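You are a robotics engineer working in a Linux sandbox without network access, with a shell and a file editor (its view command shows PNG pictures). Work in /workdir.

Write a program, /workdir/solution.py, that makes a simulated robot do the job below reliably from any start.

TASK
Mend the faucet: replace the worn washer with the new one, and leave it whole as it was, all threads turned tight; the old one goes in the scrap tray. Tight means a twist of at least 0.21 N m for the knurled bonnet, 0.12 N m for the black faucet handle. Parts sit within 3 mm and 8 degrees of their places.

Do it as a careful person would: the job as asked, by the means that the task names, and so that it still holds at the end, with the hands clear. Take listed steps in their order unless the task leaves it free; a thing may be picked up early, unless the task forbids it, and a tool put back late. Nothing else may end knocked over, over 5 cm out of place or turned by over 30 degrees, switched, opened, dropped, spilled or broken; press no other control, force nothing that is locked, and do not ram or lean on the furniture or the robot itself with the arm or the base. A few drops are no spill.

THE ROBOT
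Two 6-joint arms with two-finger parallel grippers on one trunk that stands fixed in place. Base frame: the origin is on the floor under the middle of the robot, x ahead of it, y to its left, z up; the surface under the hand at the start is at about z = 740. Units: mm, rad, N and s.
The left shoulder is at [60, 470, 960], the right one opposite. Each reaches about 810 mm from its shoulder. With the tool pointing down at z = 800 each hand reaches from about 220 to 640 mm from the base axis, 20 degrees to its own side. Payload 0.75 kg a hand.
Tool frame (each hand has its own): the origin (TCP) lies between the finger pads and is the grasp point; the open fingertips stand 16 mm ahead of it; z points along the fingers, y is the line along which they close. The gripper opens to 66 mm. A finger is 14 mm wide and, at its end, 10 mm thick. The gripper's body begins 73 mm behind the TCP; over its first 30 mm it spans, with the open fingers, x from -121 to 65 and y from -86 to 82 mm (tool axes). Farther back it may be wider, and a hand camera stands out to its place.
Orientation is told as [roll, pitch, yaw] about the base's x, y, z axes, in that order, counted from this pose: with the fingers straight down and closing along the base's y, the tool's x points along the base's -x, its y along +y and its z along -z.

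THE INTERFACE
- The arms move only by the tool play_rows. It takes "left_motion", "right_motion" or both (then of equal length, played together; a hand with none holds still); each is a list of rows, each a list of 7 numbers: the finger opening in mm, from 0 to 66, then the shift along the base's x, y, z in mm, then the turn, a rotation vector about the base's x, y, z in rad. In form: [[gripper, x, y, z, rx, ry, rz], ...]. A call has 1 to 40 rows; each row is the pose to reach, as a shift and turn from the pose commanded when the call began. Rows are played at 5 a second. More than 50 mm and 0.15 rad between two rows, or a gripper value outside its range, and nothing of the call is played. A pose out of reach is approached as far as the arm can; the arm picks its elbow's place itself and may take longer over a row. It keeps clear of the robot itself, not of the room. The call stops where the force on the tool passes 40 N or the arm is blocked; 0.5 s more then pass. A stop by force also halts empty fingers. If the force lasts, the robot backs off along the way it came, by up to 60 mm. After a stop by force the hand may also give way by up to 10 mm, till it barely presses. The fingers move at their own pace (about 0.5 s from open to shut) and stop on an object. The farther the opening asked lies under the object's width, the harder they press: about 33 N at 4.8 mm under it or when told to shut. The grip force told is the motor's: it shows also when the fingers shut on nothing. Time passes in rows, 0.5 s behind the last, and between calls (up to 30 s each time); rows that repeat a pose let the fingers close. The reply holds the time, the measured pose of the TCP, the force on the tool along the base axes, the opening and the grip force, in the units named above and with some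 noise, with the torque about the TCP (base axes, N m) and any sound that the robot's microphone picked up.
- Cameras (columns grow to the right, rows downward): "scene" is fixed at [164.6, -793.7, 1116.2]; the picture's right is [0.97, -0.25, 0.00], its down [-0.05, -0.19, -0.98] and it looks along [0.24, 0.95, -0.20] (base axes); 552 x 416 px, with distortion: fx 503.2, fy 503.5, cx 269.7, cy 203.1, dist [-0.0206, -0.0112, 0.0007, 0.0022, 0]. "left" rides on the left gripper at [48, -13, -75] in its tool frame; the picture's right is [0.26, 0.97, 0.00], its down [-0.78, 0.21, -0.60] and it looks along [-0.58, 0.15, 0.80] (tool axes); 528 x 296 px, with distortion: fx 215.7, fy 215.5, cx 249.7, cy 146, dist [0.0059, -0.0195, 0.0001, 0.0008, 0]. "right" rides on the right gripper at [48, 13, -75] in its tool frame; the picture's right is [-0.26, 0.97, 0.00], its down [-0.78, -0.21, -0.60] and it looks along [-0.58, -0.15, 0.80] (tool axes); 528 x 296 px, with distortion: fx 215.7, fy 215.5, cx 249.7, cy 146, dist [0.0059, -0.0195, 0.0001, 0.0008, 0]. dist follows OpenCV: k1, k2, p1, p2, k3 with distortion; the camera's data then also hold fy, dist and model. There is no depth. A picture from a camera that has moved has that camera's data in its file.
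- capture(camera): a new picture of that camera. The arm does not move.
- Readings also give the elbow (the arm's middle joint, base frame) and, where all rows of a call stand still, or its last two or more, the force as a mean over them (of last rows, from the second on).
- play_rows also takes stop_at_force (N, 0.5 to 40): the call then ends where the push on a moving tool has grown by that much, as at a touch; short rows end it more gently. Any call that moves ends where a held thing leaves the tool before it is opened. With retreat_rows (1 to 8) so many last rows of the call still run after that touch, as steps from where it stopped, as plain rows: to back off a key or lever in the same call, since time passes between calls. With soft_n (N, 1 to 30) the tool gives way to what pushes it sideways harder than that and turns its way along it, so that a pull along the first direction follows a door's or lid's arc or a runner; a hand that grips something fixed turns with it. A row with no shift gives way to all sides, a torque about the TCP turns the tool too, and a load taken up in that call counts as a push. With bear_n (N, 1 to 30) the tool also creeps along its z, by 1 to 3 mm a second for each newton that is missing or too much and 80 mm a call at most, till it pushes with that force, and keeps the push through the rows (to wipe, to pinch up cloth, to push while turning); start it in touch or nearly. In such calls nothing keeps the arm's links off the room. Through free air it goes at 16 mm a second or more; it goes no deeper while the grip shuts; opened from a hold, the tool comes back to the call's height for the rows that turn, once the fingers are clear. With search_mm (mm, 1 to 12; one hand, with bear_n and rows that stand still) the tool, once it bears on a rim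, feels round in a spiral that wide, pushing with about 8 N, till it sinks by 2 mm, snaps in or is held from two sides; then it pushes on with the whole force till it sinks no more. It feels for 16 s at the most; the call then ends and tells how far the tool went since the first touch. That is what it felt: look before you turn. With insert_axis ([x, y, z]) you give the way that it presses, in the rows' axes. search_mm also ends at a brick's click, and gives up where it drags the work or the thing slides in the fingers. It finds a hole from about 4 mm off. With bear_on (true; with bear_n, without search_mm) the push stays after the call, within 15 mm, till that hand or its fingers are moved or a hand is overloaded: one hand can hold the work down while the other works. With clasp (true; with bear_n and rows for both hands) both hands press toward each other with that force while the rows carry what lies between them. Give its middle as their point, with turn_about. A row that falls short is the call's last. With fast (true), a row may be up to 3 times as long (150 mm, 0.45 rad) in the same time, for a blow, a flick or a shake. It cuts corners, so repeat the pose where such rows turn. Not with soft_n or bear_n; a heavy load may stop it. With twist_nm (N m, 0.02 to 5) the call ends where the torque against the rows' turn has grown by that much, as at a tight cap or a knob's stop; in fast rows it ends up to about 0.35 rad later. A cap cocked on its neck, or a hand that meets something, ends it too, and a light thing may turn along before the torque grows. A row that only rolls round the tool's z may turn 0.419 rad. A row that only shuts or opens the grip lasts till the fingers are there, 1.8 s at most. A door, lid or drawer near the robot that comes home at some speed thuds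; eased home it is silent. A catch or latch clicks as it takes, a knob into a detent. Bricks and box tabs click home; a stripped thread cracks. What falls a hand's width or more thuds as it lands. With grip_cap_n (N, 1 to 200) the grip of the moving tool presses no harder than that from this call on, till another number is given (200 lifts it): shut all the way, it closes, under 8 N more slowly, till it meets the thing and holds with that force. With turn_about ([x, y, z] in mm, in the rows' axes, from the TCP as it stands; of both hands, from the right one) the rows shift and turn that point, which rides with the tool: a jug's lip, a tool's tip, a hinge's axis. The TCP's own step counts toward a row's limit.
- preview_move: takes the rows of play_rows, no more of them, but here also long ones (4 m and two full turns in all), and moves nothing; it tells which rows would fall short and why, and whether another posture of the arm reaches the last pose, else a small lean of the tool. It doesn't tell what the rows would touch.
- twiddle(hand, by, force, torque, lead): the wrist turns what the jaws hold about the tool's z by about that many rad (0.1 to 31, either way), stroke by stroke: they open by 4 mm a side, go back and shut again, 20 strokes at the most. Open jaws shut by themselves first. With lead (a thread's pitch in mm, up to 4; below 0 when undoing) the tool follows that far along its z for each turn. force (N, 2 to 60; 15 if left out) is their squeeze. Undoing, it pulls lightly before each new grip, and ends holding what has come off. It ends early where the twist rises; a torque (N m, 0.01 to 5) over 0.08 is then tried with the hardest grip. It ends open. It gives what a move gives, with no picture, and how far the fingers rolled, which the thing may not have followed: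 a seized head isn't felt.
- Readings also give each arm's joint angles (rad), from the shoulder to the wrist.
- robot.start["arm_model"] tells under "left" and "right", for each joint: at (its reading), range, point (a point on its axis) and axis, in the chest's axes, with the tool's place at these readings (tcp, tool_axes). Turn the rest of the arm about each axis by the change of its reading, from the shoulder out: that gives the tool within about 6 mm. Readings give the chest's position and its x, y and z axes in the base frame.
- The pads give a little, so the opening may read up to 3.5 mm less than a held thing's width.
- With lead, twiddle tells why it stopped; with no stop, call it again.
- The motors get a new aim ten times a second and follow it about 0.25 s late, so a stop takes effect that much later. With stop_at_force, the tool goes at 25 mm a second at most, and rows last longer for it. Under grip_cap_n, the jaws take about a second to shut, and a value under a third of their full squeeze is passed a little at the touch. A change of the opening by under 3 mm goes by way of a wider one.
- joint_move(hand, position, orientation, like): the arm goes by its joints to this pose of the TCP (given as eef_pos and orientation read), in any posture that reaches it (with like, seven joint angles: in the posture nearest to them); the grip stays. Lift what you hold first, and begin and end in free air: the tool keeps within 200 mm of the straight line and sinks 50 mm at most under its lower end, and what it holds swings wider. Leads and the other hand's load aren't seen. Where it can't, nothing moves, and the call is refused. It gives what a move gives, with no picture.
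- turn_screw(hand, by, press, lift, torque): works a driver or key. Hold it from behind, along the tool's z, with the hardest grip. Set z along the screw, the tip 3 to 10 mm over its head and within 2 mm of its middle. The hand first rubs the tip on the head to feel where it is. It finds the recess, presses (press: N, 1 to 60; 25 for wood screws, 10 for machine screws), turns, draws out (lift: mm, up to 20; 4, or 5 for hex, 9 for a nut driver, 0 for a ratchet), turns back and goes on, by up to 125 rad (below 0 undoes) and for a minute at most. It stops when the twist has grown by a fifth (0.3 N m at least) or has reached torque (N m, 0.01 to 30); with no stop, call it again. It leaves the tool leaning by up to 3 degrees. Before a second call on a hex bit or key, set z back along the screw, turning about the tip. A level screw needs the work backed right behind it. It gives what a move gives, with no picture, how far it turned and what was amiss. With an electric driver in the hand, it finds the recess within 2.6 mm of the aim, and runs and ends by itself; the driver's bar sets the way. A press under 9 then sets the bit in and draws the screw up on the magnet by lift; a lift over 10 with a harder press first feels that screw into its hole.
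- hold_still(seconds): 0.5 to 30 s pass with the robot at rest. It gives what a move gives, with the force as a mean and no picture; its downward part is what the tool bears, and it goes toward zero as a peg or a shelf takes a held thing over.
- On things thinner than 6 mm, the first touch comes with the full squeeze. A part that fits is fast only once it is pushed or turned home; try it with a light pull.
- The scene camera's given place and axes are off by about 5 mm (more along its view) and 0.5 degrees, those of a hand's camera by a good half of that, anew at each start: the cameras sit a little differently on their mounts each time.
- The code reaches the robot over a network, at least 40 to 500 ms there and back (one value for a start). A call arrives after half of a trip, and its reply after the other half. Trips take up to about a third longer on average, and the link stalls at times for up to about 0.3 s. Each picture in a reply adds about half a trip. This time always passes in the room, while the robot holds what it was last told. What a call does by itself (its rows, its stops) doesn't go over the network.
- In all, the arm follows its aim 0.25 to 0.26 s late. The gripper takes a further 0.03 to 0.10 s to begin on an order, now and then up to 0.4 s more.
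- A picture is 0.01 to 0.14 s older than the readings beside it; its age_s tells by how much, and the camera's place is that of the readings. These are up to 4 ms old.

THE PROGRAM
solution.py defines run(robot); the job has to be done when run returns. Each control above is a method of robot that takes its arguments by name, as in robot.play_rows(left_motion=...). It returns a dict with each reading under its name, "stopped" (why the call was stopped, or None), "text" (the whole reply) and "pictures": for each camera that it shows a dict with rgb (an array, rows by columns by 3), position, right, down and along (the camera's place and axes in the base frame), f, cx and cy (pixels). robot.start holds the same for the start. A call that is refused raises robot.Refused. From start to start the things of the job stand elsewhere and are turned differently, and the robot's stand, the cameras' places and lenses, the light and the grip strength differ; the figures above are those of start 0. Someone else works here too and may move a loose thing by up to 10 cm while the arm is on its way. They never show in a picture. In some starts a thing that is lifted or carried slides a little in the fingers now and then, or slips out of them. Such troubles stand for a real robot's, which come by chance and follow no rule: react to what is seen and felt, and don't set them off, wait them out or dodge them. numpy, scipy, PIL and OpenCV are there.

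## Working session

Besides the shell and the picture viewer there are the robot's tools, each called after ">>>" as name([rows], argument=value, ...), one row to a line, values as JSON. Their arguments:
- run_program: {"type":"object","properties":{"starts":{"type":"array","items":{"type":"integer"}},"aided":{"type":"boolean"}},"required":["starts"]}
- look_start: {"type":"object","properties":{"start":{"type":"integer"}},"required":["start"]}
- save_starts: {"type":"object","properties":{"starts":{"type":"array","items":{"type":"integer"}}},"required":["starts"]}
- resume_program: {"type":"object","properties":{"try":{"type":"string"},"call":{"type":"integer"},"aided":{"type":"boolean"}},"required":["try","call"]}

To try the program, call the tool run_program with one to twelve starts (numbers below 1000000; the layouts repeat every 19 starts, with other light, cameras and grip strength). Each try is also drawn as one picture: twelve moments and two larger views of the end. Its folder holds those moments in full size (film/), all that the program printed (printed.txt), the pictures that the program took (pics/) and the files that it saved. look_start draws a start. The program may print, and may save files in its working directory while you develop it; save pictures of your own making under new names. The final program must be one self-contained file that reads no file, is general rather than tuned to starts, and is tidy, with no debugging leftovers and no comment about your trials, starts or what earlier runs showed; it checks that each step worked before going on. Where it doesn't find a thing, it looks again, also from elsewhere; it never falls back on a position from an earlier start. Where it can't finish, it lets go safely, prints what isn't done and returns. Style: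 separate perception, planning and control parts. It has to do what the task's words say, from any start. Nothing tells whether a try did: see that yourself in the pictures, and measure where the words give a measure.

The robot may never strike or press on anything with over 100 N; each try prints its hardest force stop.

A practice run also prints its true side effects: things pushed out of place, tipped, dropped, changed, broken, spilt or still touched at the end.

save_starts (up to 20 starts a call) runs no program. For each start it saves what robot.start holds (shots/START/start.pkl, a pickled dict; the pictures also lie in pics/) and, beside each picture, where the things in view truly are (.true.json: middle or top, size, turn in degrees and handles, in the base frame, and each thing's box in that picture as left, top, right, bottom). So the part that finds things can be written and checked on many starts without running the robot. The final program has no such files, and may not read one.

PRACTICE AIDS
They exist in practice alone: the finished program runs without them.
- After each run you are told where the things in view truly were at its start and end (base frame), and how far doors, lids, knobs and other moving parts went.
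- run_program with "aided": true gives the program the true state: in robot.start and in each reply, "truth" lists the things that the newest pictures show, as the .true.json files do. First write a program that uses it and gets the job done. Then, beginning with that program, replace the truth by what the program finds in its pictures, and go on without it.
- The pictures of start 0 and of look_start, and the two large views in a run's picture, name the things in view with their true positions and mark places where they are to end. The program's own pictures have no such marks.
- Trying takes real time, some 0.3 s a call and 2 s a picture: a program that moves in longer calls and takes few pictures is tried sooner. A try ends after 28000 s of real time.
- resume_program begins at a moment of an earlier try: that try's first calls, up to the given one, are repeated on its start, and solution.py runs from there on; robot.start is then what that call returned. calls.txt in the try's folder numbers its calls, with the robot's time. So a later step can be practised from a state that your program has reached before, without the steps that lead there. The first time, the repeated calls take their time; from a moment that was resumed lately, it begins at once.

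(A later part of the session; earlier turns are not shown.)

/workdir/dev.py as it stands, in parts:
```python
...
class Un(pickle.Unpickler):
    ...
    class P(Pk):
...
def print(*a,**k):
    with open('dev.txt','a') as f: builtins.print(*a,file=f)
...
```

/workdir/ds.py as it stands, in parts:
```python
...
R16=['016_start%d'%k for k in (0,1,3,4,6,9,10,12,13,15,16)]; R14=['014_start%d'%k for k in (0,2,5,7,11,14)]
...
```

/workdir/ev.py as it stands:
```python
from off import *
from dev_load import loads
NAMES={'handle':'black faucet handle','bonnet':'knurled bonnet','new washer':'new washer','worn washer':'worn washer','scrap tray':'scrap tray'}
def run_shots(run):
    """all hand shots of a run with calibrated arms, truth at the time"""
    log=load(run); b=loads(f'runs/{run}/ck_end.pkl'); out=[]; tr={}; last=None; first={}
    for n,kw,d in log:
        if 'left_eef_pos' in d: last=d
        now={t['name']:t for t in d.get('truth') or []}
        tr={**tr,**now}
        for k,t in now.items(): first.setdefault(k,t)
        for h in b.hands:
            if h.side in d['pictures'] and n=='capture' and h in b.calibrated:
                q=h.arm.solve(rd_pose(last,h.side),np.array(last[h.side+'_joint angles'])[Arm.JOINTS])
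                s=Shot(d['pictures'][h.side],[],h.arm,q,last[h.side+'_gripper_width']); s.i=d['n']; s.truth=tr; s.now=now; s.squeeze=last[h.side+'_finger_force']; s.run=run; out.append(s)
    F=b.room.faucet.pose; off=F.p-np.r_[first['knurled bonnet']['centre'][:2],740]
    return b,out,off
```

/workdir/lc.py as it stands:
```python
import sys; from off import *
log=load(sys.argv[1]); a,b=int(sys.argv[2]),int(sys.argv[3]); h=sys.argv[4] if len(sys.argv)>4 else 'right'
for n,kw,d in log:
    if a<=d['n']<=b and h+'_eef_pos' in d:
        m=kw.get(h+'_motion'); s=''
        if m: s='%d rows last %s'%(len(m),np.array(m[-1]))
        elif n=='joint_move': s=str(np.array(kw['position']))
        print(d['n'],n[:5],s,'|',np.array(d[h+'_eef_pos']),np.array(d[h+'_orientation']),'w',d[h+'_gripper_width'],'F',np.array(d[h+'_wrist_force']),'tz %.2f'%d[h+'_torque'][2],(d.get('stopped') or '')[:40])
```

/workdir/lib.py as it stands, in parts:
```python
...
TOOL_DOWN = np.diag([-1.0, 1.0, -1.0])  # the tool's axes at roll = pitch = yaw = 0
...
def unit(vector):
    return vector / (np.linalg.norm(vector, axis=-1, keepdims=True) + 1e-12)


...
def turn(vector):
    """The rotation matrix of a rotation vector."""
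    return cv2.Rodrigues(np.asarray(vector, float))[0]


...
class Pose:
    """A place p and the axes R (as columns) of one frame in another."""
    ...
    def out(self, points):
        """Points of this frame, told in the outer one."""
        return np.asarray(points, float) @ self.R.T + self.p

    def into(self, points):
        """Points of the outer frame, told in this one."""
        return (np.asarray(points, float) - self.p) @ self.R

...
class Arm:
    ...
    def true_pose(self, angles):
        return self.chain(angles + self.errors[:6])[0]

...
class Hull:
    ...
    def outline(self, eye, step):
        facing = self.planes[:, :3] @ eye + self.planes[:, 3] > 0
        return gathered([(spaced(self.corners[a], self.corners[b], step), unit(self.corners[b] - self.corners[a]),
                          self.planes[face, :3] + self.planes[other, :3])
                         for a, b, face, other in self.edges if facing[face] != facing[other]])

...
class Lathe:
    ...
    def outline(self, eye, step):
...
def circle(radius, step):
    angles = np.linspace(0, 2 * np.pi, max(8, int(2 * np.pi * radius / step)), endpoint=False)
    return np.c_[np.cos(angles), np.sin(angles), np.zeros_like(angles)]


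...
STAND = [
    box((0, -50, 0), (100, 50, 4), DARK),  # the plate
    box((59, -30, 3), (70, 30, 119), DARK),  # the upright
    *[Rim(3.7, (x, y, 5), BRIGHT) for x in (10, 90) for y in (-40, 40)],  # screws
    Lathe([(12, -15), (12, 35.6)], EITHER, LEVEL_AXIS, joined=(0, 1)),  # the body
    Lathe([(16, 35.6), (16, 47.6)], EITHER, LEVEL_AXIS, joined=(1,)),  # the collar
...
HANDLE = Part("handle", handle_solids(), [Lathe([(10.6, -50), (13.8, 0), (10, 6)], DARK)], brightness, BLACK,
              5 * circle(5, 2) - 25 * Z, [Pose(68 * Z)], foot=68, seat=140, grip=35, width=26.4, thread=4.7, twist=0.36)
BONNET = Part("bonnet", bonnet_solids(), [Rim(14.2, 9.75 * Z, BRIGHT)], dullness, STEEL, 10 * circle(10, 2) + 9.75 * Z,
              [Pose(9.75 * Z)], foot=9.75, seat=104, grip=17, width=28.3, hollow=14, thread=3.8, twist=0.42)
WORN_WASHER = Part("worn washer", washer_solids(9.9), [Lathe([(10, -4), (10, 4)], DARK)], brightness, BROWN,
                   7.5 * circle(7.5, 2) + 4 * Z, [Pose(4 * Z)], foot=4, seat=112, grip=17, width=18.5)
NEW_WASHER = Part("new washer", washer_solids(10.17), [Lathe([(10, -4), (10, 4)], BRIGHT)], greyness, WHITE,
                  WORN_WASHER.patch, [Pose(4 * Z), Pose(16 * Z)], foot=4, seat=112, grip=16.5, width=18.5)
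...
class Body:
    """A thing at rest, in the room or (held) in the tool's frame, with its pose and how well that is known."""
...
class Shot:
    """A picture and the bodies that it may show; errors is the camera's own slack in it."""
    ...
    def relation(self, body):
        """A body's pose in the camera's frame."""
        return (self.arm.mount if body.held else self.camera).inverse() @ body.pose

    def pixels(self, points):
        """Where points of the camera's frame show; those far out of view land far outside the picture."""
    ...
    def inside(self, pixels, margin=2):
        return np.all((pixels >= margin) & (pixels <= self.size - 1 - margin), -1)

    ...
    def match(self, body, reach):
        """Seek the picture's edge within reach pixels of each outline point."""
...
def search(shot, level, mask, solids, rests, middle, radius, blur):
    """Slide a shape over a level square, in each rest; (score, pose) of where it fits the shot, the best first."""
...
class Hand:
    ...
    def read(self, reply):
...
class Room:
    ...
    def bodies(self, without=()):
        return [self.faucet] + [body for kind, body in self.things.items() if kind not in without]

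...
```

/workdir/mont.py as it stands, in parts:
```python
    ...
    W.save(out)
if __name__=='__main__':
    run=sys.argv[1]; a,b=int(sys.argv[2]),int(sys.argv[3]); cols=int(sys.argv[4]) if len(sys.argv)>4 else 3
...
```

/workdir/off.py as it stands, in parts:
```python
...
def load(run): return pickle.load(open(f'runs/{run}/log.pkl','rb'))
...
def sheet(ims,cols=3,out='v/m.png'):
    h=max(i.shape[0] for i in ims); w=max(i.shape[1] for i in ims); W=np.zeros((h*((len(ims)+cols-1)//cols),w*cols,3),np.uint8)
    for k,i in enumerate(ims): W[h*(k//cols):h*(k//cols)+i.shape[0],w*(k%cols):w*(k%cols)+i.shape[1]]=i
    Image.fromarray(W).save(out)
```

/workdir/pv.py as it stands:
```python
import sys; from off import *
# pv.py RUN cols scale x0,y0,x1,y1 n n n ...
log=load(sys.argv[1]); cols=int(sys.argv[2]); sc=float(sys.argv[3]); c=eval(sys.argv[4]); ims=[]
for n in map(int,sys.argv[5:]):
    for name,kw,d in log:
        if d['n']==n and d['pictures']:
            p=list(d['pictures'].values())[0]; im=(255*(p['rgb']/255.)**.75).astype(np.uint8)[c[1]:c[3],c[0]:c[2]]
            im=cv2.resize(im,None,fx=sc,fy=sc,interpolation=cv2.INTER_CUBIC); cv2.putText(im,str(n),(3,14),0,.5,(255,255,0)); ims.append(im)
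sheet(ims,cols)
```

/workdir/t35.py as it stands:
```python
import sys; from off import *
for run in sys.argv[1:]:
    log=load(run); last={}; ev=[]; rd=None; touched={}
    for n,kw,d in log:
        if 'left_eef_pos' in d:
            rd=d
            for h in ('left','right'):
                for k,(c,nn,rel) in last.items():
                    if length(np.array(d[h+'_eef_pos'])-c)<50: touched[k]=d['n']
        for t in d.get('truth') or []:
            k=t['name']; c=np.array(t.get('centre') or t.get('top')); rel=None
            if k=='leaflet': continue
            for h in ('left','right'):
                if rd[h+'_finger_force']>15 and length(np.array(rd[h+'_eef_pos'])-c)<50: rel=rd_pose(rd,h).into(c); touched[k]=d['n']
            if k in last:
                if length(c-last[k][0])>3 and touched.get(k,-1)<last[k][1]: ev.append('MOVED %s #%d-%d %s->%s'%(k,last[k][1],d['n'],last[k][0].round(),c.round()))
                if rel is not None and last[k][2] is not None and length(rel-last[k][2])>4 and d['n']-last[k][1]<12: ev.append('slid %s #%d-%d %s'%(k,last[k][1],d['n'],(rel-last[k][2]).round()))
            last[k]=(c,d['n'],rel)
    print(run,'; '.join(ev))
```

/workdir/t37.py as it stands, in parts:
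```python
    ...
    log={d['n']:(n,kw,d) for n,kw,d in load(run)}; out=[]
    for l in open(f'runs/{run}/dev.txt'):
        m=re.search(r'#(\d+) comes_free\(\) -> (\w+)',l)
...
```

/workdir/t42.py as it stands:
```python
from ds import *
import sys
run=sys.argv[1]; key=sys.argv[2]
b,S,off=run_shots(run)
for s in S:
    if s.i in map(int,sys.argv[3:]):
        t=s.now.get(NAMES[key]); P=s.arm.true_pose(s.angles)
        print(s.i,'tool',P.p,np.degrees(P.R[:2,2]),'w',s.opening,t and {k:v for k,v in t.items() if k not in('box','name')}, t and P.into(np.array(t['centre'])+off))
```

View /workdir/v/m.png

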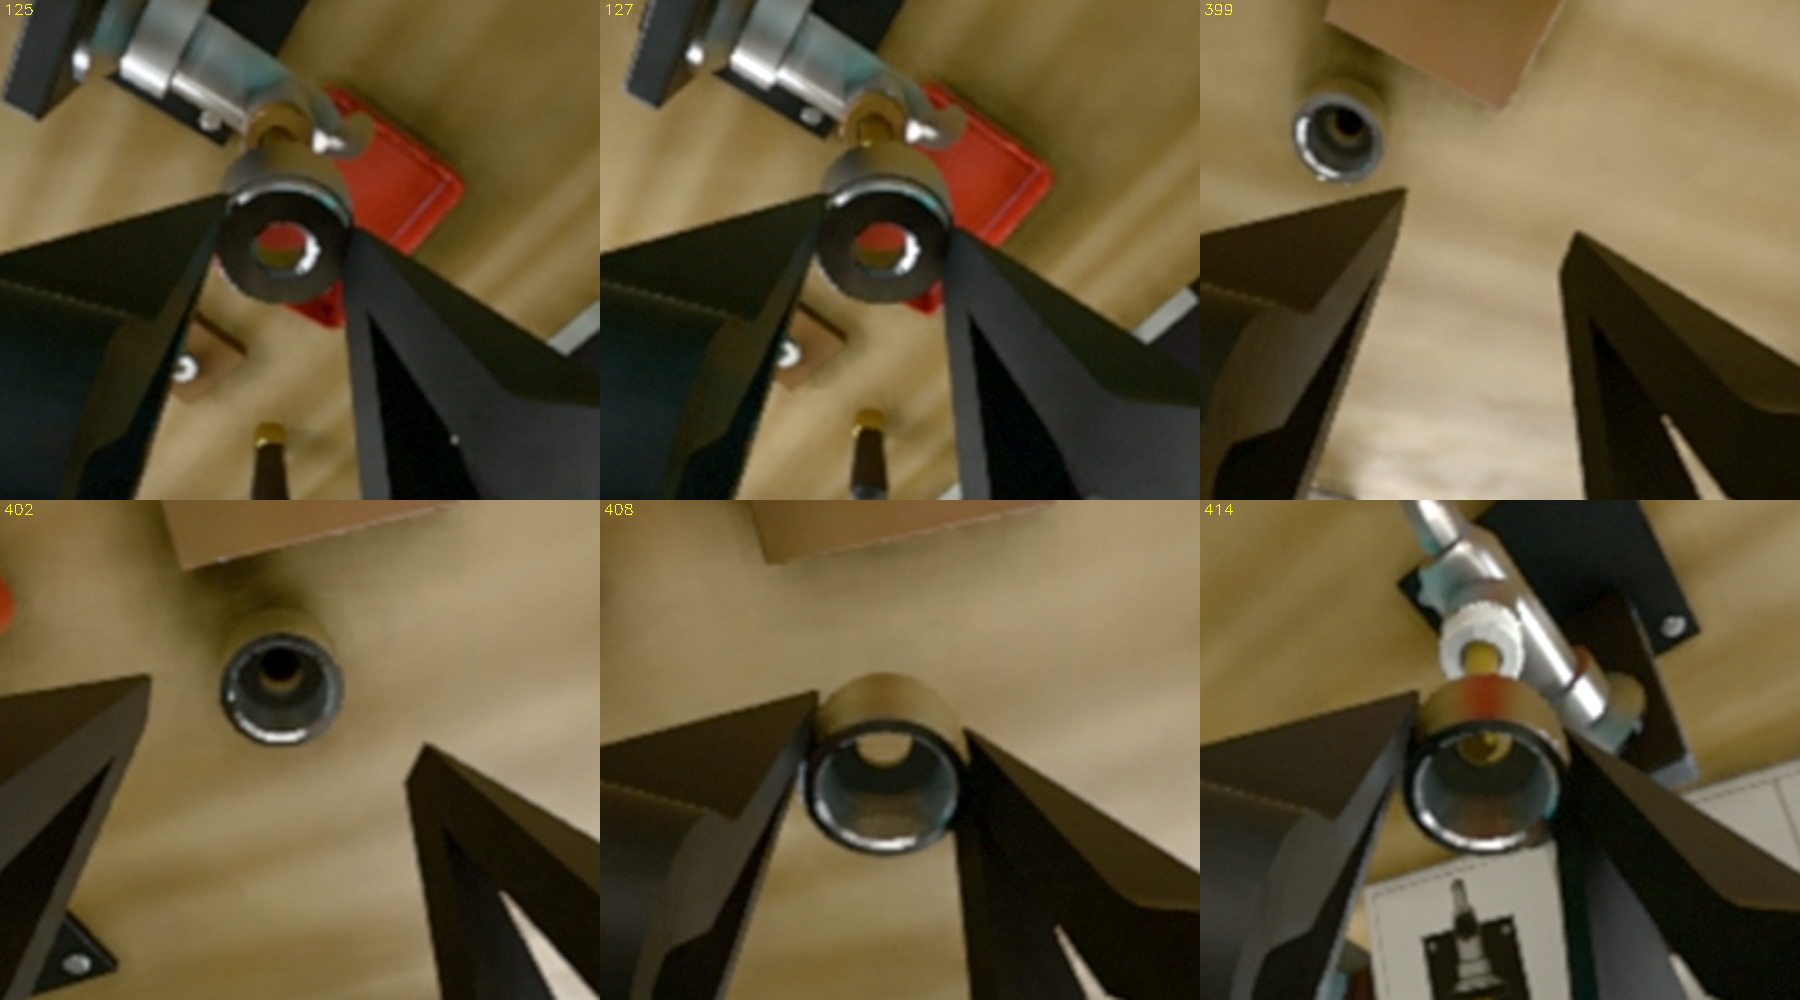

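```bash
cd /workdir; n=$(grep -n "Trouble" runs/018_start32/dev.txt | cut -d: -f1); sed -n "$((n-10)),$((n+22))p" runs/018_start32/dev.txt | cut -c1-170; echo; n=$(grep -n "Trouble" runs/018_start27/dev.txt | cut -d: -f1); sed -n "$((n-8)),$((n+10))p" runs/018_start27/dev.txt | cut -c1-170; python t35.py 018_start32 | grep MOVED
```

```text
   #399 spot_held(new washer <[2.2 0.  9.8] t[-4.8 -0.1]>) -> held<[ 2.1 -0.1  9.9] t[-4.4 -0.4]> sup 0.45
   #399 is_bare(<[445.5 -62.3 740.9] t[0. 0.]> [311.62 108.6  740.9 ] 30 0) -> True 
   #405 sink(left <[312.5 107.6 744.9] t[ 2.2 -3.8]>) -> 11.58 at<[313.6 107.  756.5] t[ 2.4 -4. ]> w18.4 f33 F[-0.3, -1.0, -0.7]
 #408 find(new washer)
  #410 spot(new washer <[445.5 -62.3 740.9] t[0. 0.]> [312.75 108.05 744.9 ] 130) -> body<[313.7 109.6 744.6] t[ 0. -0.]> score 0.61
 #410 pick(right new washer)
  #411 grasp lean 0.20
  #413 spot(new washer <[445.5 -62.3 740.9] t[0. 0.]> [313.71 109.64 744.61] 45) -> None score 0.06
  #413 !! pick the new washer is no longer where it was
 #413 !! fetch the new washer is no longer where it was
Trouble: the new washer is no longer where it was.
#413 back_off()
#415 lay_aside(right)
#415 fetch(new washer)
 #415 find(new washer)
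  #417 spot(new washer <[445.5 -62.3 740.9] t[0. 0.]> [313.71 109.64 744.61] 130) -> None score 0.43
  #419 spot(new washer <[445.5 -62.3 740.9] t[0. 0.]> [313.71 109.64 744.61] 130) -> body<[255.4  46.7 744.5] t[ 0. -0.]> score 0.71
 #419 pick(right new washer)
  #420 grasp lean 0.00
  #422 spot(new washer <[445.5 -62.3 740.9] t[0. 0.]> [255.44  46.7  744.48] 45) -> body<[256.1  47.  744.4] t[0. 0.]> score 0.71
  #426 sink(right <[256.1  47.  757.4] t[0. 0.]>) -> -0.89 at<[256.4  46.3 756.5] t[ 0.1 -0.1]> w42.6 f0 F[-1.6, -5.4, -2.2]
  #429 spot_held(new washer <[ 0.1  0.  12.5] t[-0.1  0. ]>) -> held<[ 0.2 -0.4 11.9] t[-1.2 -0.1]> sup 0.34
#429 put_on()
 #429 plan_insertion(new washer held<[ 0.2 -0.4 11.9] t[-1.2 -0.1]>) -> 0.81 
 #431 spot_held(new washer <[ 0.2 -0.4 11.9] t[-1.2 -0.1]>) -> held<[ 0.5 -0.3 11.4] t[-1.9 -0.1]> sup 0.34
 #434 spot_held(new washer <[ 0.5 -0.3 11.4] t[-1.9 -0.1]>) -> held<[ 0.6 -0.3 11.2] t[-2.2 -0.1]> sup 0.34
 #439 settle [0.9 1.7 1.5 0.8 0.9 0.7] stretch -31
 #451 sink(right <[445.5 -61.9 865.1] t[1.6 1.5]> 5) -> 3.25 at<[445.9 -61.8 868.6] t[1.9 1.9]> w18.5 f33 F[4.4, 4.5, 0.1]
#452 leave_stem()
#455 is_seated(new washer)
 #457 height_over_seat(new washer <[445.5 -62.3 740.9] t[0. 0.]>) -> -9.34 sup 0.50
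 #459 height_over_seat(new washer <[445.5 -62.3 740.9] t[0. 0.]>) -> -0.66 sup 0.75
#459  is_seated -> True 

 #121 roll 5.50 went 5.50 dz 2.6 twist 0.03 
 #123 comes_free() -> True at<[ 495.4 -108.2  879.7] t[ 0.3 -0.3]> w28.1 f33 F[13.7, 11.3, 1.7]
 #123 leave_stem()
  #125 spot_held(bonnet <[-0.   0.   7.2] t[0.1 0. ]>) -> held<[ 0.  -0.3  6.8] t[0.1 0.5]> sup 0.77
#126 set_down(right [ 489.95 -348.43  741.61])
 #129 spot_held(bonnet <[ 0.  -0.3  6.8] t[0.1 0.5]>) -> held<[ 0.3 -0.3  6.5] t[0.  0.4]> sup 0.77
 #129 is_bare(<[ 494.2 -108.4  741.6] t[-0.  0.]> [ 489.95 -348.43  741.61] 30 0) -> False 
 #129 !! set_down the place for the bonnet is no longer free
Trouble: the place for the bonnet is no longer free.
#129 back_off()
#130 lay_aside(right)
 #130 free_place(bonnet right)
  #132 is_bare(<[ 494.2 -108.4  741.6] t[-0.  0.]> [ 319.85 -318.99  741.61] 35 0.30) -> True 
 #132  free_place -> [ 319.85 -318.99  741.61] 
 #132 set_down(right [ 319.85 -318.99  741.61])
  #134 spot_held(bonnet <[ 0.3 -0.3  6.5] t[0.  0.4]>) -> held<[ 0.2 -0.2  6.6] t[0.2 0.2]> sup 0.77
  #134 is_bare(<[ 494.2 -108.4  741.6] t[-0.  0.]> [ 319.85 -318.99  741.61] 30 0) -> True 
  #141 sink(right <[ 319.9 -318.7  748. ] t[-0.3  0.1]>) -> 8.71 at<[ 322.1 -318.2  757. ] t[0.1 0.3]> w28.0 f33 F[1.1, 0.1, -3.3]
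CK remove_bonnet 143
018_start32 slid black faucet handle #47-48 [4. 3. 0.]; slid black faucet handle #57-58 [ 5.  3. -1.]; slid black faucet handle #64-65 [5. 3. 0.]; slid black faucet handle #70-71 [ 4.  3. -0.]; slid black faucet handle #76-77 [ 9. -8. -0.]; slid knurled bonnet #98-99 [ 5.  3. -0.]; slid knurled bonnet #104-105 [ 5.  3. -0.]; slid knurled bonnet #111-112 [ 4.  4. -0.]; slid knurled bonnet #118-119 [ 5.  3. -0.]; slid knurled bonnet #124-125 [  7. -10.  -0.]; slid knurled bonnet #125-126 [-9. -2. -0.]; slid worn washer #351-352 [5. 5. 1.]; slid scrap #355-356 [ 0. -1. -6.]; slid scrap tray #355-356 [ 0. -1. -6.]; slid scrap #356-357 [-1.  0. -5.]; slid scrap tray #356-357 [-1.  0. -5.]; MOVED new washer #411-412 [316. 110. 744.]->[259.  47. 744.]; slid new washer #429-430 [10.  4.  0.]; slid knurled bonnet #471-472 [ 8. -1.  0.]; slid new washer #477-478 [-0.  2. -6.]; slid new washer #478-479 [ 1. -0. -4.]; slid new washer #479-480 [-1. -0. -5.]; slid new washer #480-481 [ 0. -1. -7.]; slid new washer #483-484 [-0. -0. -5.]; slid new washer #494-495 [-5. -4. -1.]; slid knurled bonnet #494-495 [-5. -4.  1.]; slid new washer #501-502 [-5. -4. -1.]; slid knurled bonnet #501-502 [-5. -4. -0.]; slid new washer #509-510 [-5. -3. -2.]; slid knurled bonnet #509-510 [-5. -3. -1.]; slid new washer #516-517 [  9. -12.  -0.]; slid knurled bonnet #516-517 [  9. -12.  -0.]; slid new washer #526-527 [ 4. -1. -1.]; slid knurled bonnet #526-527 [ 4. -1. -1.]; slid black faucet handle #545-546 [-4. -3.  1.]; slid black faucet handle #562-563 [-5. -4.  0.]; slid black faucet handle #573-574 [-5. -4. -1.]; slid black faucet handle #582-583 [-5. -4. -1.]; slid black faucet handle #588-589 [ 9. -9.  0.]
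```

```bash
cd /workdir; for s in 19 35 24 27 21 25 22 28 32 20 36; do python - $s <<'E'
import sys,re
s=sys.argv[1]; L=open(f'runs/018_start{s}/dev.txt').read().split('\n'); out=[]; cur=None
for l in L:
    m=re.match(r' *#(\d+) (\w+)',l)
    if 'DRILL' in l and m: tag='D%.1f'%sum(float(x)**2 for x in re.findall(r'-?\d+\.\d*',l))**.5
    if m and m[2]=='put_on': cur=[int(m[1]),'',None]
    elif cur and m:
        if m[2]=='plan_insertion': cur[2]=tag if 'worn' in l else re.search(r'\((\w+)',l)[1]
        if m[2]=='sink': cur[1]+=' %.0f'%float(re.search(r'-> *([-\d.]+)',l)[1])
        if m[2]=='jiggle': cur[1]+='j'
        if m[2] in('leave_stem','tighten','!!'): out.append('%s(%d):%s'%(cur[2],int(m[1])-cur[0],cur[1][:40])); cur=None
print(s,' | '.join(out))
E
done
```

```text
19 D0.8(23): 2 | D1.3(24): 41j 6 | D0.0(29): 30j 18j 4 | D0.8(31): 42j 3 | D1.3(30): 2 | new(33): 52 3 | bonnet(28): 27j 16j 3 | handle(17): 3
35 D0.8(25): 1 | D1.3(22): 2 | D0.0(26): 51 4 | D0.8(21): 4 | D1.3(32): 3 | new(25): 3 | bonnet(31): 34j 27j 6 | handle(24): 21 4
24 D0.8(26): 3 | D1.3(23): 2 | D0.0(22): 2 | D0.8(21): 2 | D1.3(23): 2 | new(13):
27 D0.8(37): 37j 22j 10j 3 | D1.3(34): 26j 23j 9j 3 | D0.0(23): 11j 3 | D0.8(22): 3 | D1.3(22): 2 | new(24): 4 | bonnet(23): 4 | handle(18): 4
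21 D0.8(21): 4 | D1.3(21): 4 | D0.0(21): 5 | D0.8(57): 47 46 47 46 3 | D1.3(19): 3 | new(21): 3 | bonnet(24): 3 | handle(17): 4
25 D0.8(21): 2 | D1.3(29): 46 3 | D0.0(25): 31j 21j 4 | D0.8(39): 47 4 | D1.3(35): 52 4 | new(30): 2 | bonnet(26): 3 | handle(22): 4
22 D0.8(23): 31j 3 | D1.3(21): 3 | D0.0(21): 4 | D0.8(25): 4 | D1.3(28): 16j 4 | new(27): 2 | bonnet(21): 3 | handle(14): 3
28 D0.8(23): 4 | D1.3(20): 4 | D0.0(23): 5 | D0.8(20): 5 | D1.3(22): 4 | new(30): 31j 24j 6 | bonnet(21): 4 | handle(22): 16 4
32 D0.8(22): 4 | D1.3(24): 3 | D0.0(21): 43j 4 | D0.8(23): 3 | D1.3(30): 50 3 | new(23): 3 | bonnet(18): 3 | handle(12): 4
20 D0.8(31): 53 4 | D1.3(23): 4 | D0.0(21): 3 | D0.8(26): 3 | D1.3(28): 37j 16j 3 | new(23): 4 | bonnet(640): 18j 18j 18j 18 16j 16j 16j 16 17j 16j 1 | bonnet(187): 16j 15j 16j 16 16j 16j 16j 16 16j 16j 1 | bonnet(83): 19j 16j 14j 14 34j 34j 34j 34 34j 34j 3
36 D0.8(19): 3 | D1.3(26): 4 | D0.0(22): 4 | D0.8(20): 4 | D1.3(22): 4 | new(20): 4 | bonnet(19): 3 | handle(16): 4
```

```bash
cd /workdir; sed -n "362,385p;440,452p;598,642p" runs/018_start20/dev.txt | grep -v "jiggle\|settle" | cut -c1-160; python pv.py 018_start27 2 1.5 0,0,528,296 87 129
```

```text
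 #1048 sink(left <[387.9  31.3 866.2] t[-2.2  1.9]> 5) -> 15.44 at<[386.2  30.9 882.1] t[-2.1  1.8]> w27.6 f33 F[-2.8, 7.3, -3.4]
 #1048 !! put_on the bonnet does not go onto the stem
Trouble: the bonnet does not go onto the stem.
#1048 back_off()
 #1048 leave_stem()
  #1050 spot_held(bonnet <[-1.   0.3 10.5] t[ 2.8 -0.6]>) -> held<[-0.9  0.4 10.4] t[ 2.6 -0.3]> sup 0.45
#1051 lay_aside(left)
 #1051 free_place(bonnet left)
  #1053 is_bare(<[385.8  32.7 741.1] t[0. 0.]> [384.93 212.77 741.14] 35 0.30) -> False 
  #1055 is_bare(<[385.8  32.7 741.1] t[0. 0.]> [375.85 252.99 741.14] 35 0.30) -> False 
  #1057 is_bare(<[385.8  32.7 741.1] t[0. 0.]> [344.94 213.69 741.14] 35 0.30) -> False 
  #1059 is_bare(<[385.8  32.7 741.1] t[0. 0.]> [346.54 283.67 741.14] 35 0.30) -> True 
 #1059  free_place -> [346.54 283.67 741.14] 
 #1059 set_down(left [346.54 283.67 741.14])
  #1061 spot_held(bonnet <[-0.9  0.4 10.4] t[ 2.6 -0.3]>) -> held<[-0.6  0.5 11.6] t[ 2.6 -0.5]> sup 0.45
  #1061 is_bare(<[385.8  32.7 741.1] t[0. 0.]> [346.54 283.67 741.14] 30 0) -> True 
  #1067 sink(left <[346.5 283.3 752.5] t[-2.4 -1.1]>) -> 9.34 at<[347.9 282.5 762.1] t[-2.1 -1.5]> w27.9 f33 F[1.3, -1.2, -3.3]
#1069 fetch(bonnet)
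 #1069 find(bonnet)
  #1071 spot(bonnet <[385.8  32.7 741.1] t[0. 0.]> [347.91 282.85 750.89] 130) -> body<[347.4 282.6 750.8] t[ 0. -0.]> score 1.00
 #1071 pick(left bonnet)
  #1072 grasp lean 0.00
  #1074 spot(bonnet <[385.8  32.7 741.1] t[0. 0.]> [347.38 282.6  750.76] 45) -> body<[346.9 281.5 750.9] t[ 0. -0.]> score 1.00
 #1244 sink(left <[384.8  34.8 863.1] t[-5.3 -2.9]> 5) -> 27.24 at<[386.8  34.1 891.6] t[-5.  -3.4]> w27.9 f32 F[12.1, -14.3, 1.6]
 #1250 sink(left <[384.8  34.8 863.1] t[-5.3 -2.9]> 5) -> 15.29 at<[386.7  34.3 878.5] t[-4.6 -3.7]> w27.8 f31 F[14.4, -16.5, 1.5]
 #1252 spot_held(bonnet <[-0.9  0.1  7.5] t[ 0.8 -6. ]>) -> held<[-2.5  0.5 10.6] t[-5.8 -5.1]> sup 0.54
 #1266 sink(left <[382.5  35.8 866. ] t[-0.6 -7.7]> 5) -> 41.24 at<[384.9  35.9 907.7] t[-0.2 -7.9]> w27.8 f31 F[2.0, -0.7, -6.4]
-- 1267 play_rows {} stopped= stopped in row 6 (left hand): the force on the tool passed its limit at 40 N (the readings are from after the stop); the commanded
 #1268 !! put_on the left hand has been stopped on its way
Trouble: the left hand has been stopped on its way.
#1268 back_off()
 #1268 leave_stem()
-- 1269 stops so far: 1, the hardest at 40 N
-- 1382 stops so far: 1, the hardest at 40 N
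-- 1383 stops so far: 1, the hardest at 40 N
 #1383 sink(left <[385.8  33.4 865.7] t[-5.8  0. ]> 5) -> 33.78 at<[386.3  33.6 899.6] t[-6.  -0.3]> w27.7 f33 F[10.5, -10.7, -1.0]
-- 1384 stops so far: 1, the hardest at 40 N
-- 1385 stops so far: 1, the hardest at 40 N
-- 1386 stops so far: 1, the hardest at 40 N
 #1386 sink(left <[385.8  33.4 865.7] t[-5.8  0. ]> 5) -> 26.90 at<[386.2  33.3 893. ] t[-5.6 -0.1]> w27.7 f33 F[-3.1, 7.2, -6.5]
-- 1387 stops so far: 1, the hardest at 40 N
 #1388 spot_held(bonnet <[-2.6 -0.3  9.8] t[ 5.8 -0.8]>) -> held<[-2.5 -0.3  9.7] t[ 5.6 -1.1]> sup 0.43
-- 1389 play_rows {} stopped= stopped in row 3 (left hand): the force on the tool passed its limit at 40 N (the readings are from after the stop); the commanded
 #1390 !! put_on the left hand has been stopped on its way
Trouble: the left hand has been stopped on its way.
#1390 back_off()
 #1390 leave_stem()
-- 1391 stops so far: 2, the hardest at 40 N
  #1392 spot_held(bonnet <[-2.5 -0.3  9.7] t[ 5.6 -1.1]>) -> held<[-2.8 -0.3  9.7] t[ 7.2 -1. ]> sup 0.43
-- 1393 stops so far: 2, the hardest at 40 N
  #1394 spot_held(bonnet <[-2.8 -0.3  9.7] t[ 7.2 -1. ]>) -> held<[-3.  -0.3  9.9] t[ 7.5 -0.9]> sup 0.43
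-- 1395 stops so far: 2, the hardest at 40 N
#1395 lay_aside(left)
 #1395 free_place(bonnet left)
-- 1396 stops so far: 2, the hardest at 40 N
  #1397 is_bare(<[385.8  32.7 741.1] t[0. 0.]> [384.93 212.77 741.14] 35 0.30) -> False 
-- 1398 stops so far: 2, the hardest at 40 N
  #1399 is_bare(<[385.8  32.7 741.1] t[0. 0.]> [375.85 252.99 741.14] 35 0.30) -> False 
-- 1400 stops so far: 2, the hardest at 40 N
  #1401 is_bare(<[385.8  32.7 741.1] t[0. 0.]> [344.94 213.69 741.14] 35 0.30) -> False 
-- 1402 stops so far: 2, the hardest at 40 N
  #1403 is_bare(<[385.8  32.7 741.1] t[0. 0.]> [314.26 184.38 741.14] 35 0.30) -> False 
-- 1404 stops so far: 2, the hardest at 40 N
  #1405 is_bare(<[385.8  32.7 741.1] t[0. 0.]> [374.02 173.01 741.14] 35 0.30) -> False 
-- 1406 stops so far: 2, the hardest at 40 N
  #1407 is_bare(<[385.8  32.7 741.1] t[0. 0.]> [346.54 283.67 741.14] 35 0.30) -> True 
 #1407  free_place -> [346.54 283.67 741.14] 
 #1407 set_down(left [346.54 283.67 741.14])
-- 1408 stops so far: 2, the hardest at 40 N
  #1409 spot_held(bonnet <[-3.  -0.3  9.9] t[ 7.5 -0.9]>) -> held<[ 0.3 -0.8  8.5] t[28.8 -1. ]> sup 0.43
  #1409 is_bare(<[385.8  32.7 741.1] t[0. 0.]> [346.54 283.67 741.14] 30 0) -> False 
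  #1409 !! set_down the place for the bonnet is no longer free
 #1409 !! lay_aside the place for the bonnet is no longer free
Trouble: the place for the bonnet is no longer free.
#1409 back_off()
-- 1410 stops so far: 2, the hardest at 40 N
```

View /workdir/v/m.png

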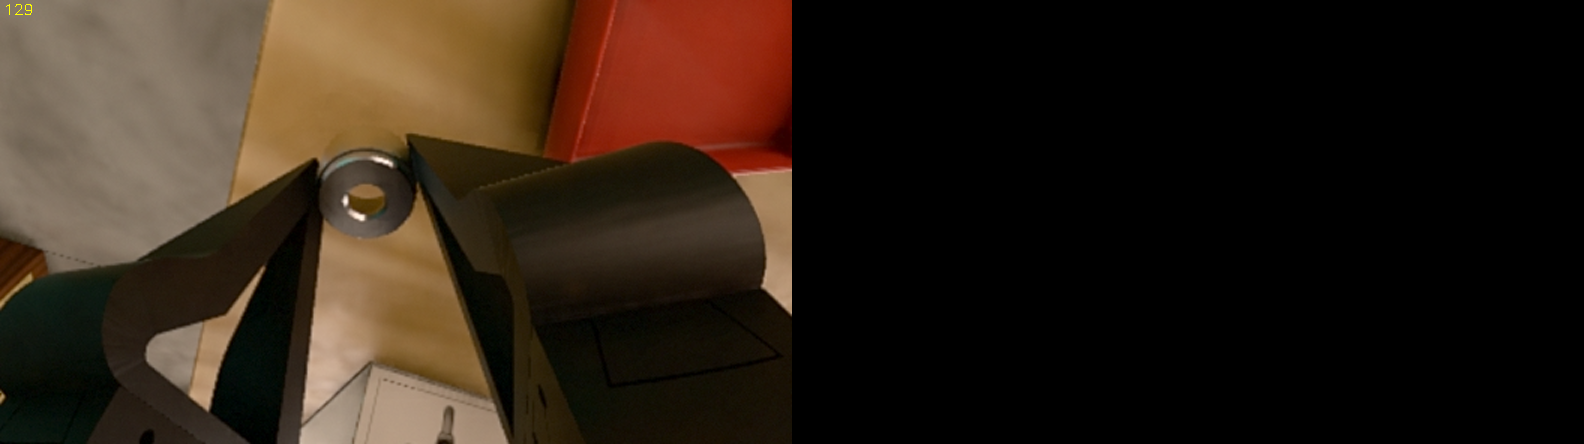

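```bash
cd /workdir; grep "spot_held" runs/01[46]_start*/dev.txt | python -c "
import sys,re,numpy as np
for l in sys.stdin:
    m=re.findall(r'\[([-0-9. ]+)\]',l)
    if len(m)<4: print('NONE',l.strip()[5:150]); continue
    a,ta,b,tb=[np.array(x.split(),float) for x in m[:4]]
    if np.linalg.norm(a-b)>5 or abs(ta[0]-tb[0])>7: print(re.sub(' +',' ',l.strip())[5:160])
"; cat t35.py; ls runs/016_start*/log.pkl | wc -l; cat held.py
```

```text
016_start15/dev.txt: #100 spot_held(handle <[ -0.4 0. -33. ] t[-0.7 0. ]>) -> held<[ 10.8 -0. -32.9] t[6.8 0.4]> sup 0.57
016_start16/dev.txt: #139 spot_held(bonnet <[-0. 0. 7.2] t[0. 0.]>) -> held<[ 1.6 -0.3 21.1] t[-1.5 -0.3]> sup 0.78
016_start3/dev.txt: #114 spot_held(handle <[ -0.2 0. -33. ] t[-0.4 0. ]>) -> held<[ 0.6 0.2 -40.4] t[0.5 0.2]> sup 0.60
import sys; from off import *
for run in sys.argv[1:]:
    log=load(run); last={}; ev=[]; rd=None; touched={}
    for n,kw,d in log:
        if 'left_eef_pos' in d:
            rd=d
            for h in ('left','right'):
                for k,(c,nn,rel) in last.items():
                    if length(np.array(d[h+'_eef_pos'])-c)<50: touched[k]=d['n']
        for t in d.get('truth') or []:
            k=t['name']; c=np.array(t.get('centre') or t.get('top')); rel=None
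            if k=='leaflet': continue
            for h in ('left','right'):
                if rd[h+'_finger_force']>15 and length(np.array(rd[h+'_eef_pos'])-c)<50: rel=rd_pose(rd,h).into(c); touched[k]=d['n']
            if k in last:
                if length(c-last[k][0])>3 and touched.get(k,-1)<last[k][1]: ev.append('MOVED %s #%d-%d %s->%s'%(k,last[k][1],d['n'],last[k][0].round(),c.round()))
                if rel is not None and last[k][2] is not None and length(rel-last[k][2])>4 and d['n']-last[k][1]<12: ev.append('slid %s #%d-%d %s'%(k,last[k][1],d['n'],(rel-last[k][2]).round()))
            last[k]=(c,d['n'],rel)
    print(run,'; '.join(ev))
11
from ev import *
KINDS=(HANDLE,BONNET,WORN_WASHER,NEW_WASHER)
def held_cases(runs):
    cases=[]
    for run in runs:
        b,S,off=run_shots(run)
        for s in S:
            if s.squeeze>20 and s.opening>10:
                P=s.arm.true_pose(s.angles)
                for k in KINDS:
                    t=s.now.get(NAMES[k.name])
                    if t and length(t['centre']+off-P.p)<25 and abs(s.opening-k.width)<3:
                        s.bodies=[b.room.faucet,s.fingers]; cases.append((s,k,t,off))
    return cases
```

```bash
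cd /workdir; python lc.py 016_start16 133 146 | cut -c1-160; python t42.py 016_start16 bonnet 137 138 139 140 141 142 143;  python lc.py 016_start15 93 101 | cut -c1-160; python t42.py 016_start15 handle 98 99 100 101; python lc.py 016_start3 108 115 | cut -c1-160; python t42.py 016_start3 handle 112 113 114
```

```text
133 play_ 4 rows last [ 0.  0.  0.  0. -0. -0.  0.] | [400.6 -24.1 929.2] [-0.   -0.05 -2.62] w 28.5 F [2.8 2.8 1.5] tz 0.02 
134 play_ 8 rows last [  0.   -33.91 -44.33  12.04  -0.    -0.    -0.01] | [366.8 -68.7 938.5] [ 0.   -0.06 -2.63] w 28.4 F [-2.4 -2.4 -3.6] tz 0.02 
135 play_ 22 rows last [   0.    -87.11 -147.64  -37.11   -0.06    0.     -2.43] | [ 278.5 -213.4  906.9] [0.04 0.03 1.23] w 28.4 F [ 7.6  9.6 -0.9] tz 0.04 
136 play_ 7 rows last [  0.   -21.62 -29.24 -14.23  -0.02   0.01  -0.43] | [ 255.7 -245.7  896.5] [0.02 0.03 0.79] w 28.4 F [-4.7 -5.5 -2.9] tz -0.07 
138 play_ 25 rows last [  0.    33.37  19.64 -97.26  -0.06   0.    -2.01] | [ 287.7 -229.5  799.8] [-0.05 -0.   -1.22] w 28.4 F [-2.3 -2.2 -1.3] tz -0.06 
140 play_ 4 rows last [ 0.   -0.21 -0.85 12.08  0.    0.   -0.  ] | [ 291.1 -224.9  813.5] [-0.04  0.   -1.22] w 28.4 F [2.1 1.2 0.3] tz -0.01 
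141 play_ 24 rows last [  0.   -42.62  66.39  83.9    0.07   0.01   2.19] | [ 247.7 -159.7  896.3] [0.02 0.04 0.97] w 28.4 F [2.  2.1 1.3] tz -0.01 
143 play_ 10 rows last [  0.    27.19  24.41 -83.12   0.03  -0.01   0.39] | [ 273.5 -141.2  806.8] [0.04 0.02 1.36] w 28.4 F [-1.9 -2.9 -2.4] tz -0.01 
145 play_ 6 rows last [  0.     0.92   2.21 -27.45  -0.     0.    -0.  ] | [ 275.3 -137.3  780.3] [0.03 0.02 1.37] w 28.4 F [ 0.3 -0.5 -2. ] tz 0.05 
146 play_ 4 rows last [ 0.   -0.27  0.   -5.23 -0.    0.   -0.  ] | [ 273.7 -137.4  776.6] [0.04 0.02 1.36] w 28.4 F [-3.1 -5.8 -2. ] tz -0.01 
137 tool [ 266.11 -241.56  895.51] [0.56 0.61] w 28.4 {'centre': [253.0, -239.0, 875.0], 'size': [30.0, 30.0, 20.0], 'yaw': -72.0, 'tilt': 1, 'foot_top_z': [865.0, 885.0]} [ 0.74 -2.18 20.8 ]
139 tool [ 297.45 -225.4   798.4 ] [-0.13 -0.02] w 28.4 {'centre': [285.0, -221.0, 778.0], 'size': [30.0, 30.0, 20.0], 'yaw': 173.0, 'tilt': 2, 'foot_top_z': [768.0, 789.0]} [-0.7   1.86 20.69]
142 tool [ 257.42 -153.94  894.97] [0.41 0.17] w 28.4 {'centre': [244.0, -152.0, 875.0], 'size': [30.0, 30.0, 20.0], 'yaw': -61.0, 'tilt': 1, 'foot_top_z': [864.0, 885.0]} [ 1.64 -2.06 20.27]
93 play_ 4 rows last [40.4   0.36  0.27  1.83  0.   -0.   -0.  ] | [ 500.7 -111.5  920.6] [-0.02 -0.   -2.07] w 40.4 F [12.9 10.9  2.1] tz -0.01 
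94 play_ 2 rows last [0. 0. 0. 0. 0. 0. 0.] | [ 500.4 -111.4  920.5] [-0.02 -0.   -2.07] w 26.2 F [9.6 7.7 0.9] tz -0.01 
95 play_ 19 rows last [ 0.    0.    0.    0.   -0.01 -0.15  5.5 ] | [ 499.4 -113.1  920.6] [-0.01 -0.02 -2.85] w 26.0 F [1.8 0.7 2.6] tz -0.04 
96 play_ 6 rows last [ 0.   -1.42 -1.19  8.43 -0.    0.   -0.  ] | [ 498.7 -113.1  929.6] [-0.01 -0.03 -2.85] w 26.0 F [-12.3  -9.5  -5.2] tz -0.04 
97 play_ 5 rows last [ 0.   -0.97 -0.22 10.55  0.    0.    0.  ] | [ 498.8 -112.7  943.8] [-0.02 -0.02 -2.85] w 26.0 F [3.2 3.2 1.3] tz 0.00 
98 play_ 8 rows last [  0.   -42.7  -34.13  17.5    0.    -0.    -0.  ] | [ 456.8 -148.3  957.7] [-0.02 -0.02 -2.85] w 26.0 F [10.4  8.3  2. ] tz -0.02 
99 play_ 17 rows last [   0.    -82.73  -20.98 -144.75    0.      0.04   -1.43] | [ 370.3 -172.4  817.3] [ 0.01 -0.02  2.  ] w 26.0 F [-4.1 -3.7 -2. ] tz 0.07 
101 play_ 6 rows last [  0.    -2.59   6.5  -32.49  -0.13  -0.04  -0.  ] | [ 368.7 -165.7  784.1] [0.03 0.12 2.  ] w 26.0 F [ 1.6  1.2 -1.8] tz -0.04 
100 tool [ 372.48 -171.12  818.61] [-0.17  0.85] w 26.0 {'centre': [372.0, -175.0, 819.0], 'size': [28.0, 28.0, 74.0], 'yaw': -142.0, 'tilt': 8, 'foot_top_z': [780.0, 858.0]} [ 5.49  0.06 -2.2 ]
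108 play_ 2 rows last [0. 0. 0. 0. 0. 0. 0.] | [ 500.6 -160.6  916.3] [ 0.01 -0.02 -2.12] w 26.1 F [0.4 1.5 0.1] tz -0.01 
109 play_ 19 rows last [ 0.    0.    0.    0.   -0.07  0.06  5.5 ] | [ 500.8 -160.4  917.2] [ 0.02 -0.01 -2.92] w 26.1 F [2.4 1.8 0.5] tz 0.00 
110 play_ 6 rows last [ 0.    0.28  0.36  9.    0.   -0.   -0.01] | [ 500.8 -160.4  923.1] [ 0.02 -0.01 -2.91] w 26.1 F [-6.2 -4.2 -3.2] tz -0.02 
111 play_ 8 rows last [ 0.   -0.6  -0.43 25.81 -0.    0.    0.  ] | [ 501.9 -159.5  950.7] [ 0.02 -0.01 -2.91] w 26.1 F [ 2.9  2.3 -1.2] tz -0.02 
112 play_ 8 rows last [  0.   -43.27 -30.75  12.95   0.     0.     0.  ] | [ 458.9 -190.6  961.6] [ 0.03 -0.02 -2.91] w 26.1 F [ 1.5  0.5 -3.1] tz 0.03 
113 play_ 17 rows last [   0.    -84.11  -27.88 -149.56    0.03   -0.01   -1.44] | [ 370.8 -219.6  817.3] [0.   0.01 1.93] w 26.1 F [ 1.5  2.4 -3.4] tz 0.05 
115 play_ 7 rows last [  0.     0.41  -0.29 -38.54  -0.02   0.     0.  ] | [ 370.1 -222.4  778.6] [0.02 0.03 1.93] w 26.1 F [-0.5 -0.5 -1.9] tz 0.11 
114 tool [ 371.48 -216.99  817.17] [0.15 0.57] w 26.1 {'centre': [370.0, -218.0, 825.0], 'size': [28.0, 28.0, 74.0], 'yaw': 141.0, 'tilt': 0, 'foot_top_z': [788.0, 862.0]} [-1.12  0.13 -8.61]
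```

```bash
cd /workdir; cat > hd.py <<'E'
"""in-hand cases with logged guesses"""
from ds import *
import re
PARTS={k.name:k for k in (HANDLE,BONNET,NEW_WASHER,WORN_WASHER)}
def mkpose(p,t):
    t=np.radians(t); a=np.array([t[0],t[1],-np.sqrt(max(0,1-t[0]**2-t[1]**2))])
    return Pose(p,turn(unit(np.cross(-Z,a))*np.arccos(-a[2]))@TOOL_DOWN)
def hcases(runs):
    out=[]
    for run in runs:
        b,S,off=run_shots(run); by={s.i:s for s in S}
        for l in open(f'runs/{run}/dev.txt'):
            m=re.match(r' *#(\d+) spot_held\(([a-z ]+) <',l)
            if not m: continue
            v=[np.array(x.split(),float) for x in re.findall(r'\[([-0-9. ]+)\]',l)]
            s=by[int(m[1])]; k=PARTS[m[2]]; s.bodies=[b.room.faucet,s.fingers]
            t=s.now.get(NAMES[k.name]); P=s.arm.true_pose(s.angles)
            s.tr=t and (P.into(np.array(t['centre'])+off),t['tilt'],np.degrees(np.pi-P.tilt))
            out.append((s,k,mkpose(v[0],v[1]),mkpose(v[2],v[3]) if len(v)>3 else None))
    return out
R18=['018_start%d'%k for k in (19,31,35,24,27,21,25,22,28,32,20,36)]
def hcrop(s,k,poses,sc=2):
    box=(170,0,350,250) if k is HANDLE else (190,50,330,190)
    im=cv2.resize((255*s.rgb**.7).astype(np.uint8),None,fx=sc,fy=sc,interpolation=cv2.INTER_CUBIC)
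    for pose,c in zip(poses,((0,255,0),(255,0,255),(0,255,255))):
        if pose is None: continue
        b=Body(k.solids,pose,held=True); P,n,l=s.outline(b,[s.fingers]); u=s.pixels(s.relation(b).out(P))
        for p in u[s.inside(u)]: cv2.circle(im,tuple(int(x) for x in ((p+.5)*sc-.5).round()),1,c,-1)
    im=np.ascontiguousarray(im[box[1]*sc:box[3]*sc,box[0]*sc:box[2]*sc]); cv2.putText(im,'%s/%d'%(s.run[2]+s.run[9:],s.i),(1,12),0,.45,(255,255,0)); return im
if __name__=='__main__':
    C=hcases(R18+R16); print(len(C))
    for s,*_ in C: s.picture=None; s.truth=s.now=None
    import copyreg
    pickle.dump([(dict(rgb=(s.rgb*255).round().astype(np.uint8),f=s.focus[0],fy=s.focus[1],cx=s.middle[0],cy=s.middle[1],dist=s.distortion,position=s.told.p,right=s.told.R[:,0],down=s.told.R[:,1],along=s.told.R[:,2]),s.arm,s.angles,s.opening,s.bodies[0].pose,s.run,s.i,s.tr,k.name,g,r) for s,k,g,r in C],open('v/held.pkl','wb'))
def hload():
    out=[]
    for pic,arm,q,w,F,run,i,tr,k,g,r in pickle.load(open('v/held.pkl','rb')):
        s=Shot(pic,[Body(STAND,F)],arm,q,w); s.run,s.i,s.tr=run,i,tr; out.append((s,PARTS[k],g,r))
    return out
E
python hd.py; ls -la v/held.pkl; cat > t43.py <<'E'
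from hd import *
C=hload(); import collections; print(collections.Counter(k.name for s,k,g,r in C))
ims=[hcrop(s,k,[r],2) for s,k,g,r in C if k is HANDLE and (s.run in('018_start31','016_start15','016_start3') or s.i>100 and s.run in('018_start19','018_start22'))]
sheet(ims[:12],6)
E
python t43.py
```

```text
580
-rw-r--r-- 1 agent agent 272649758 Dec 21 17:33 v/held.pkl
Counter({'worn washer': 228, 'bonnet': 147, 'new washer': 112, 'handle': 93})
```

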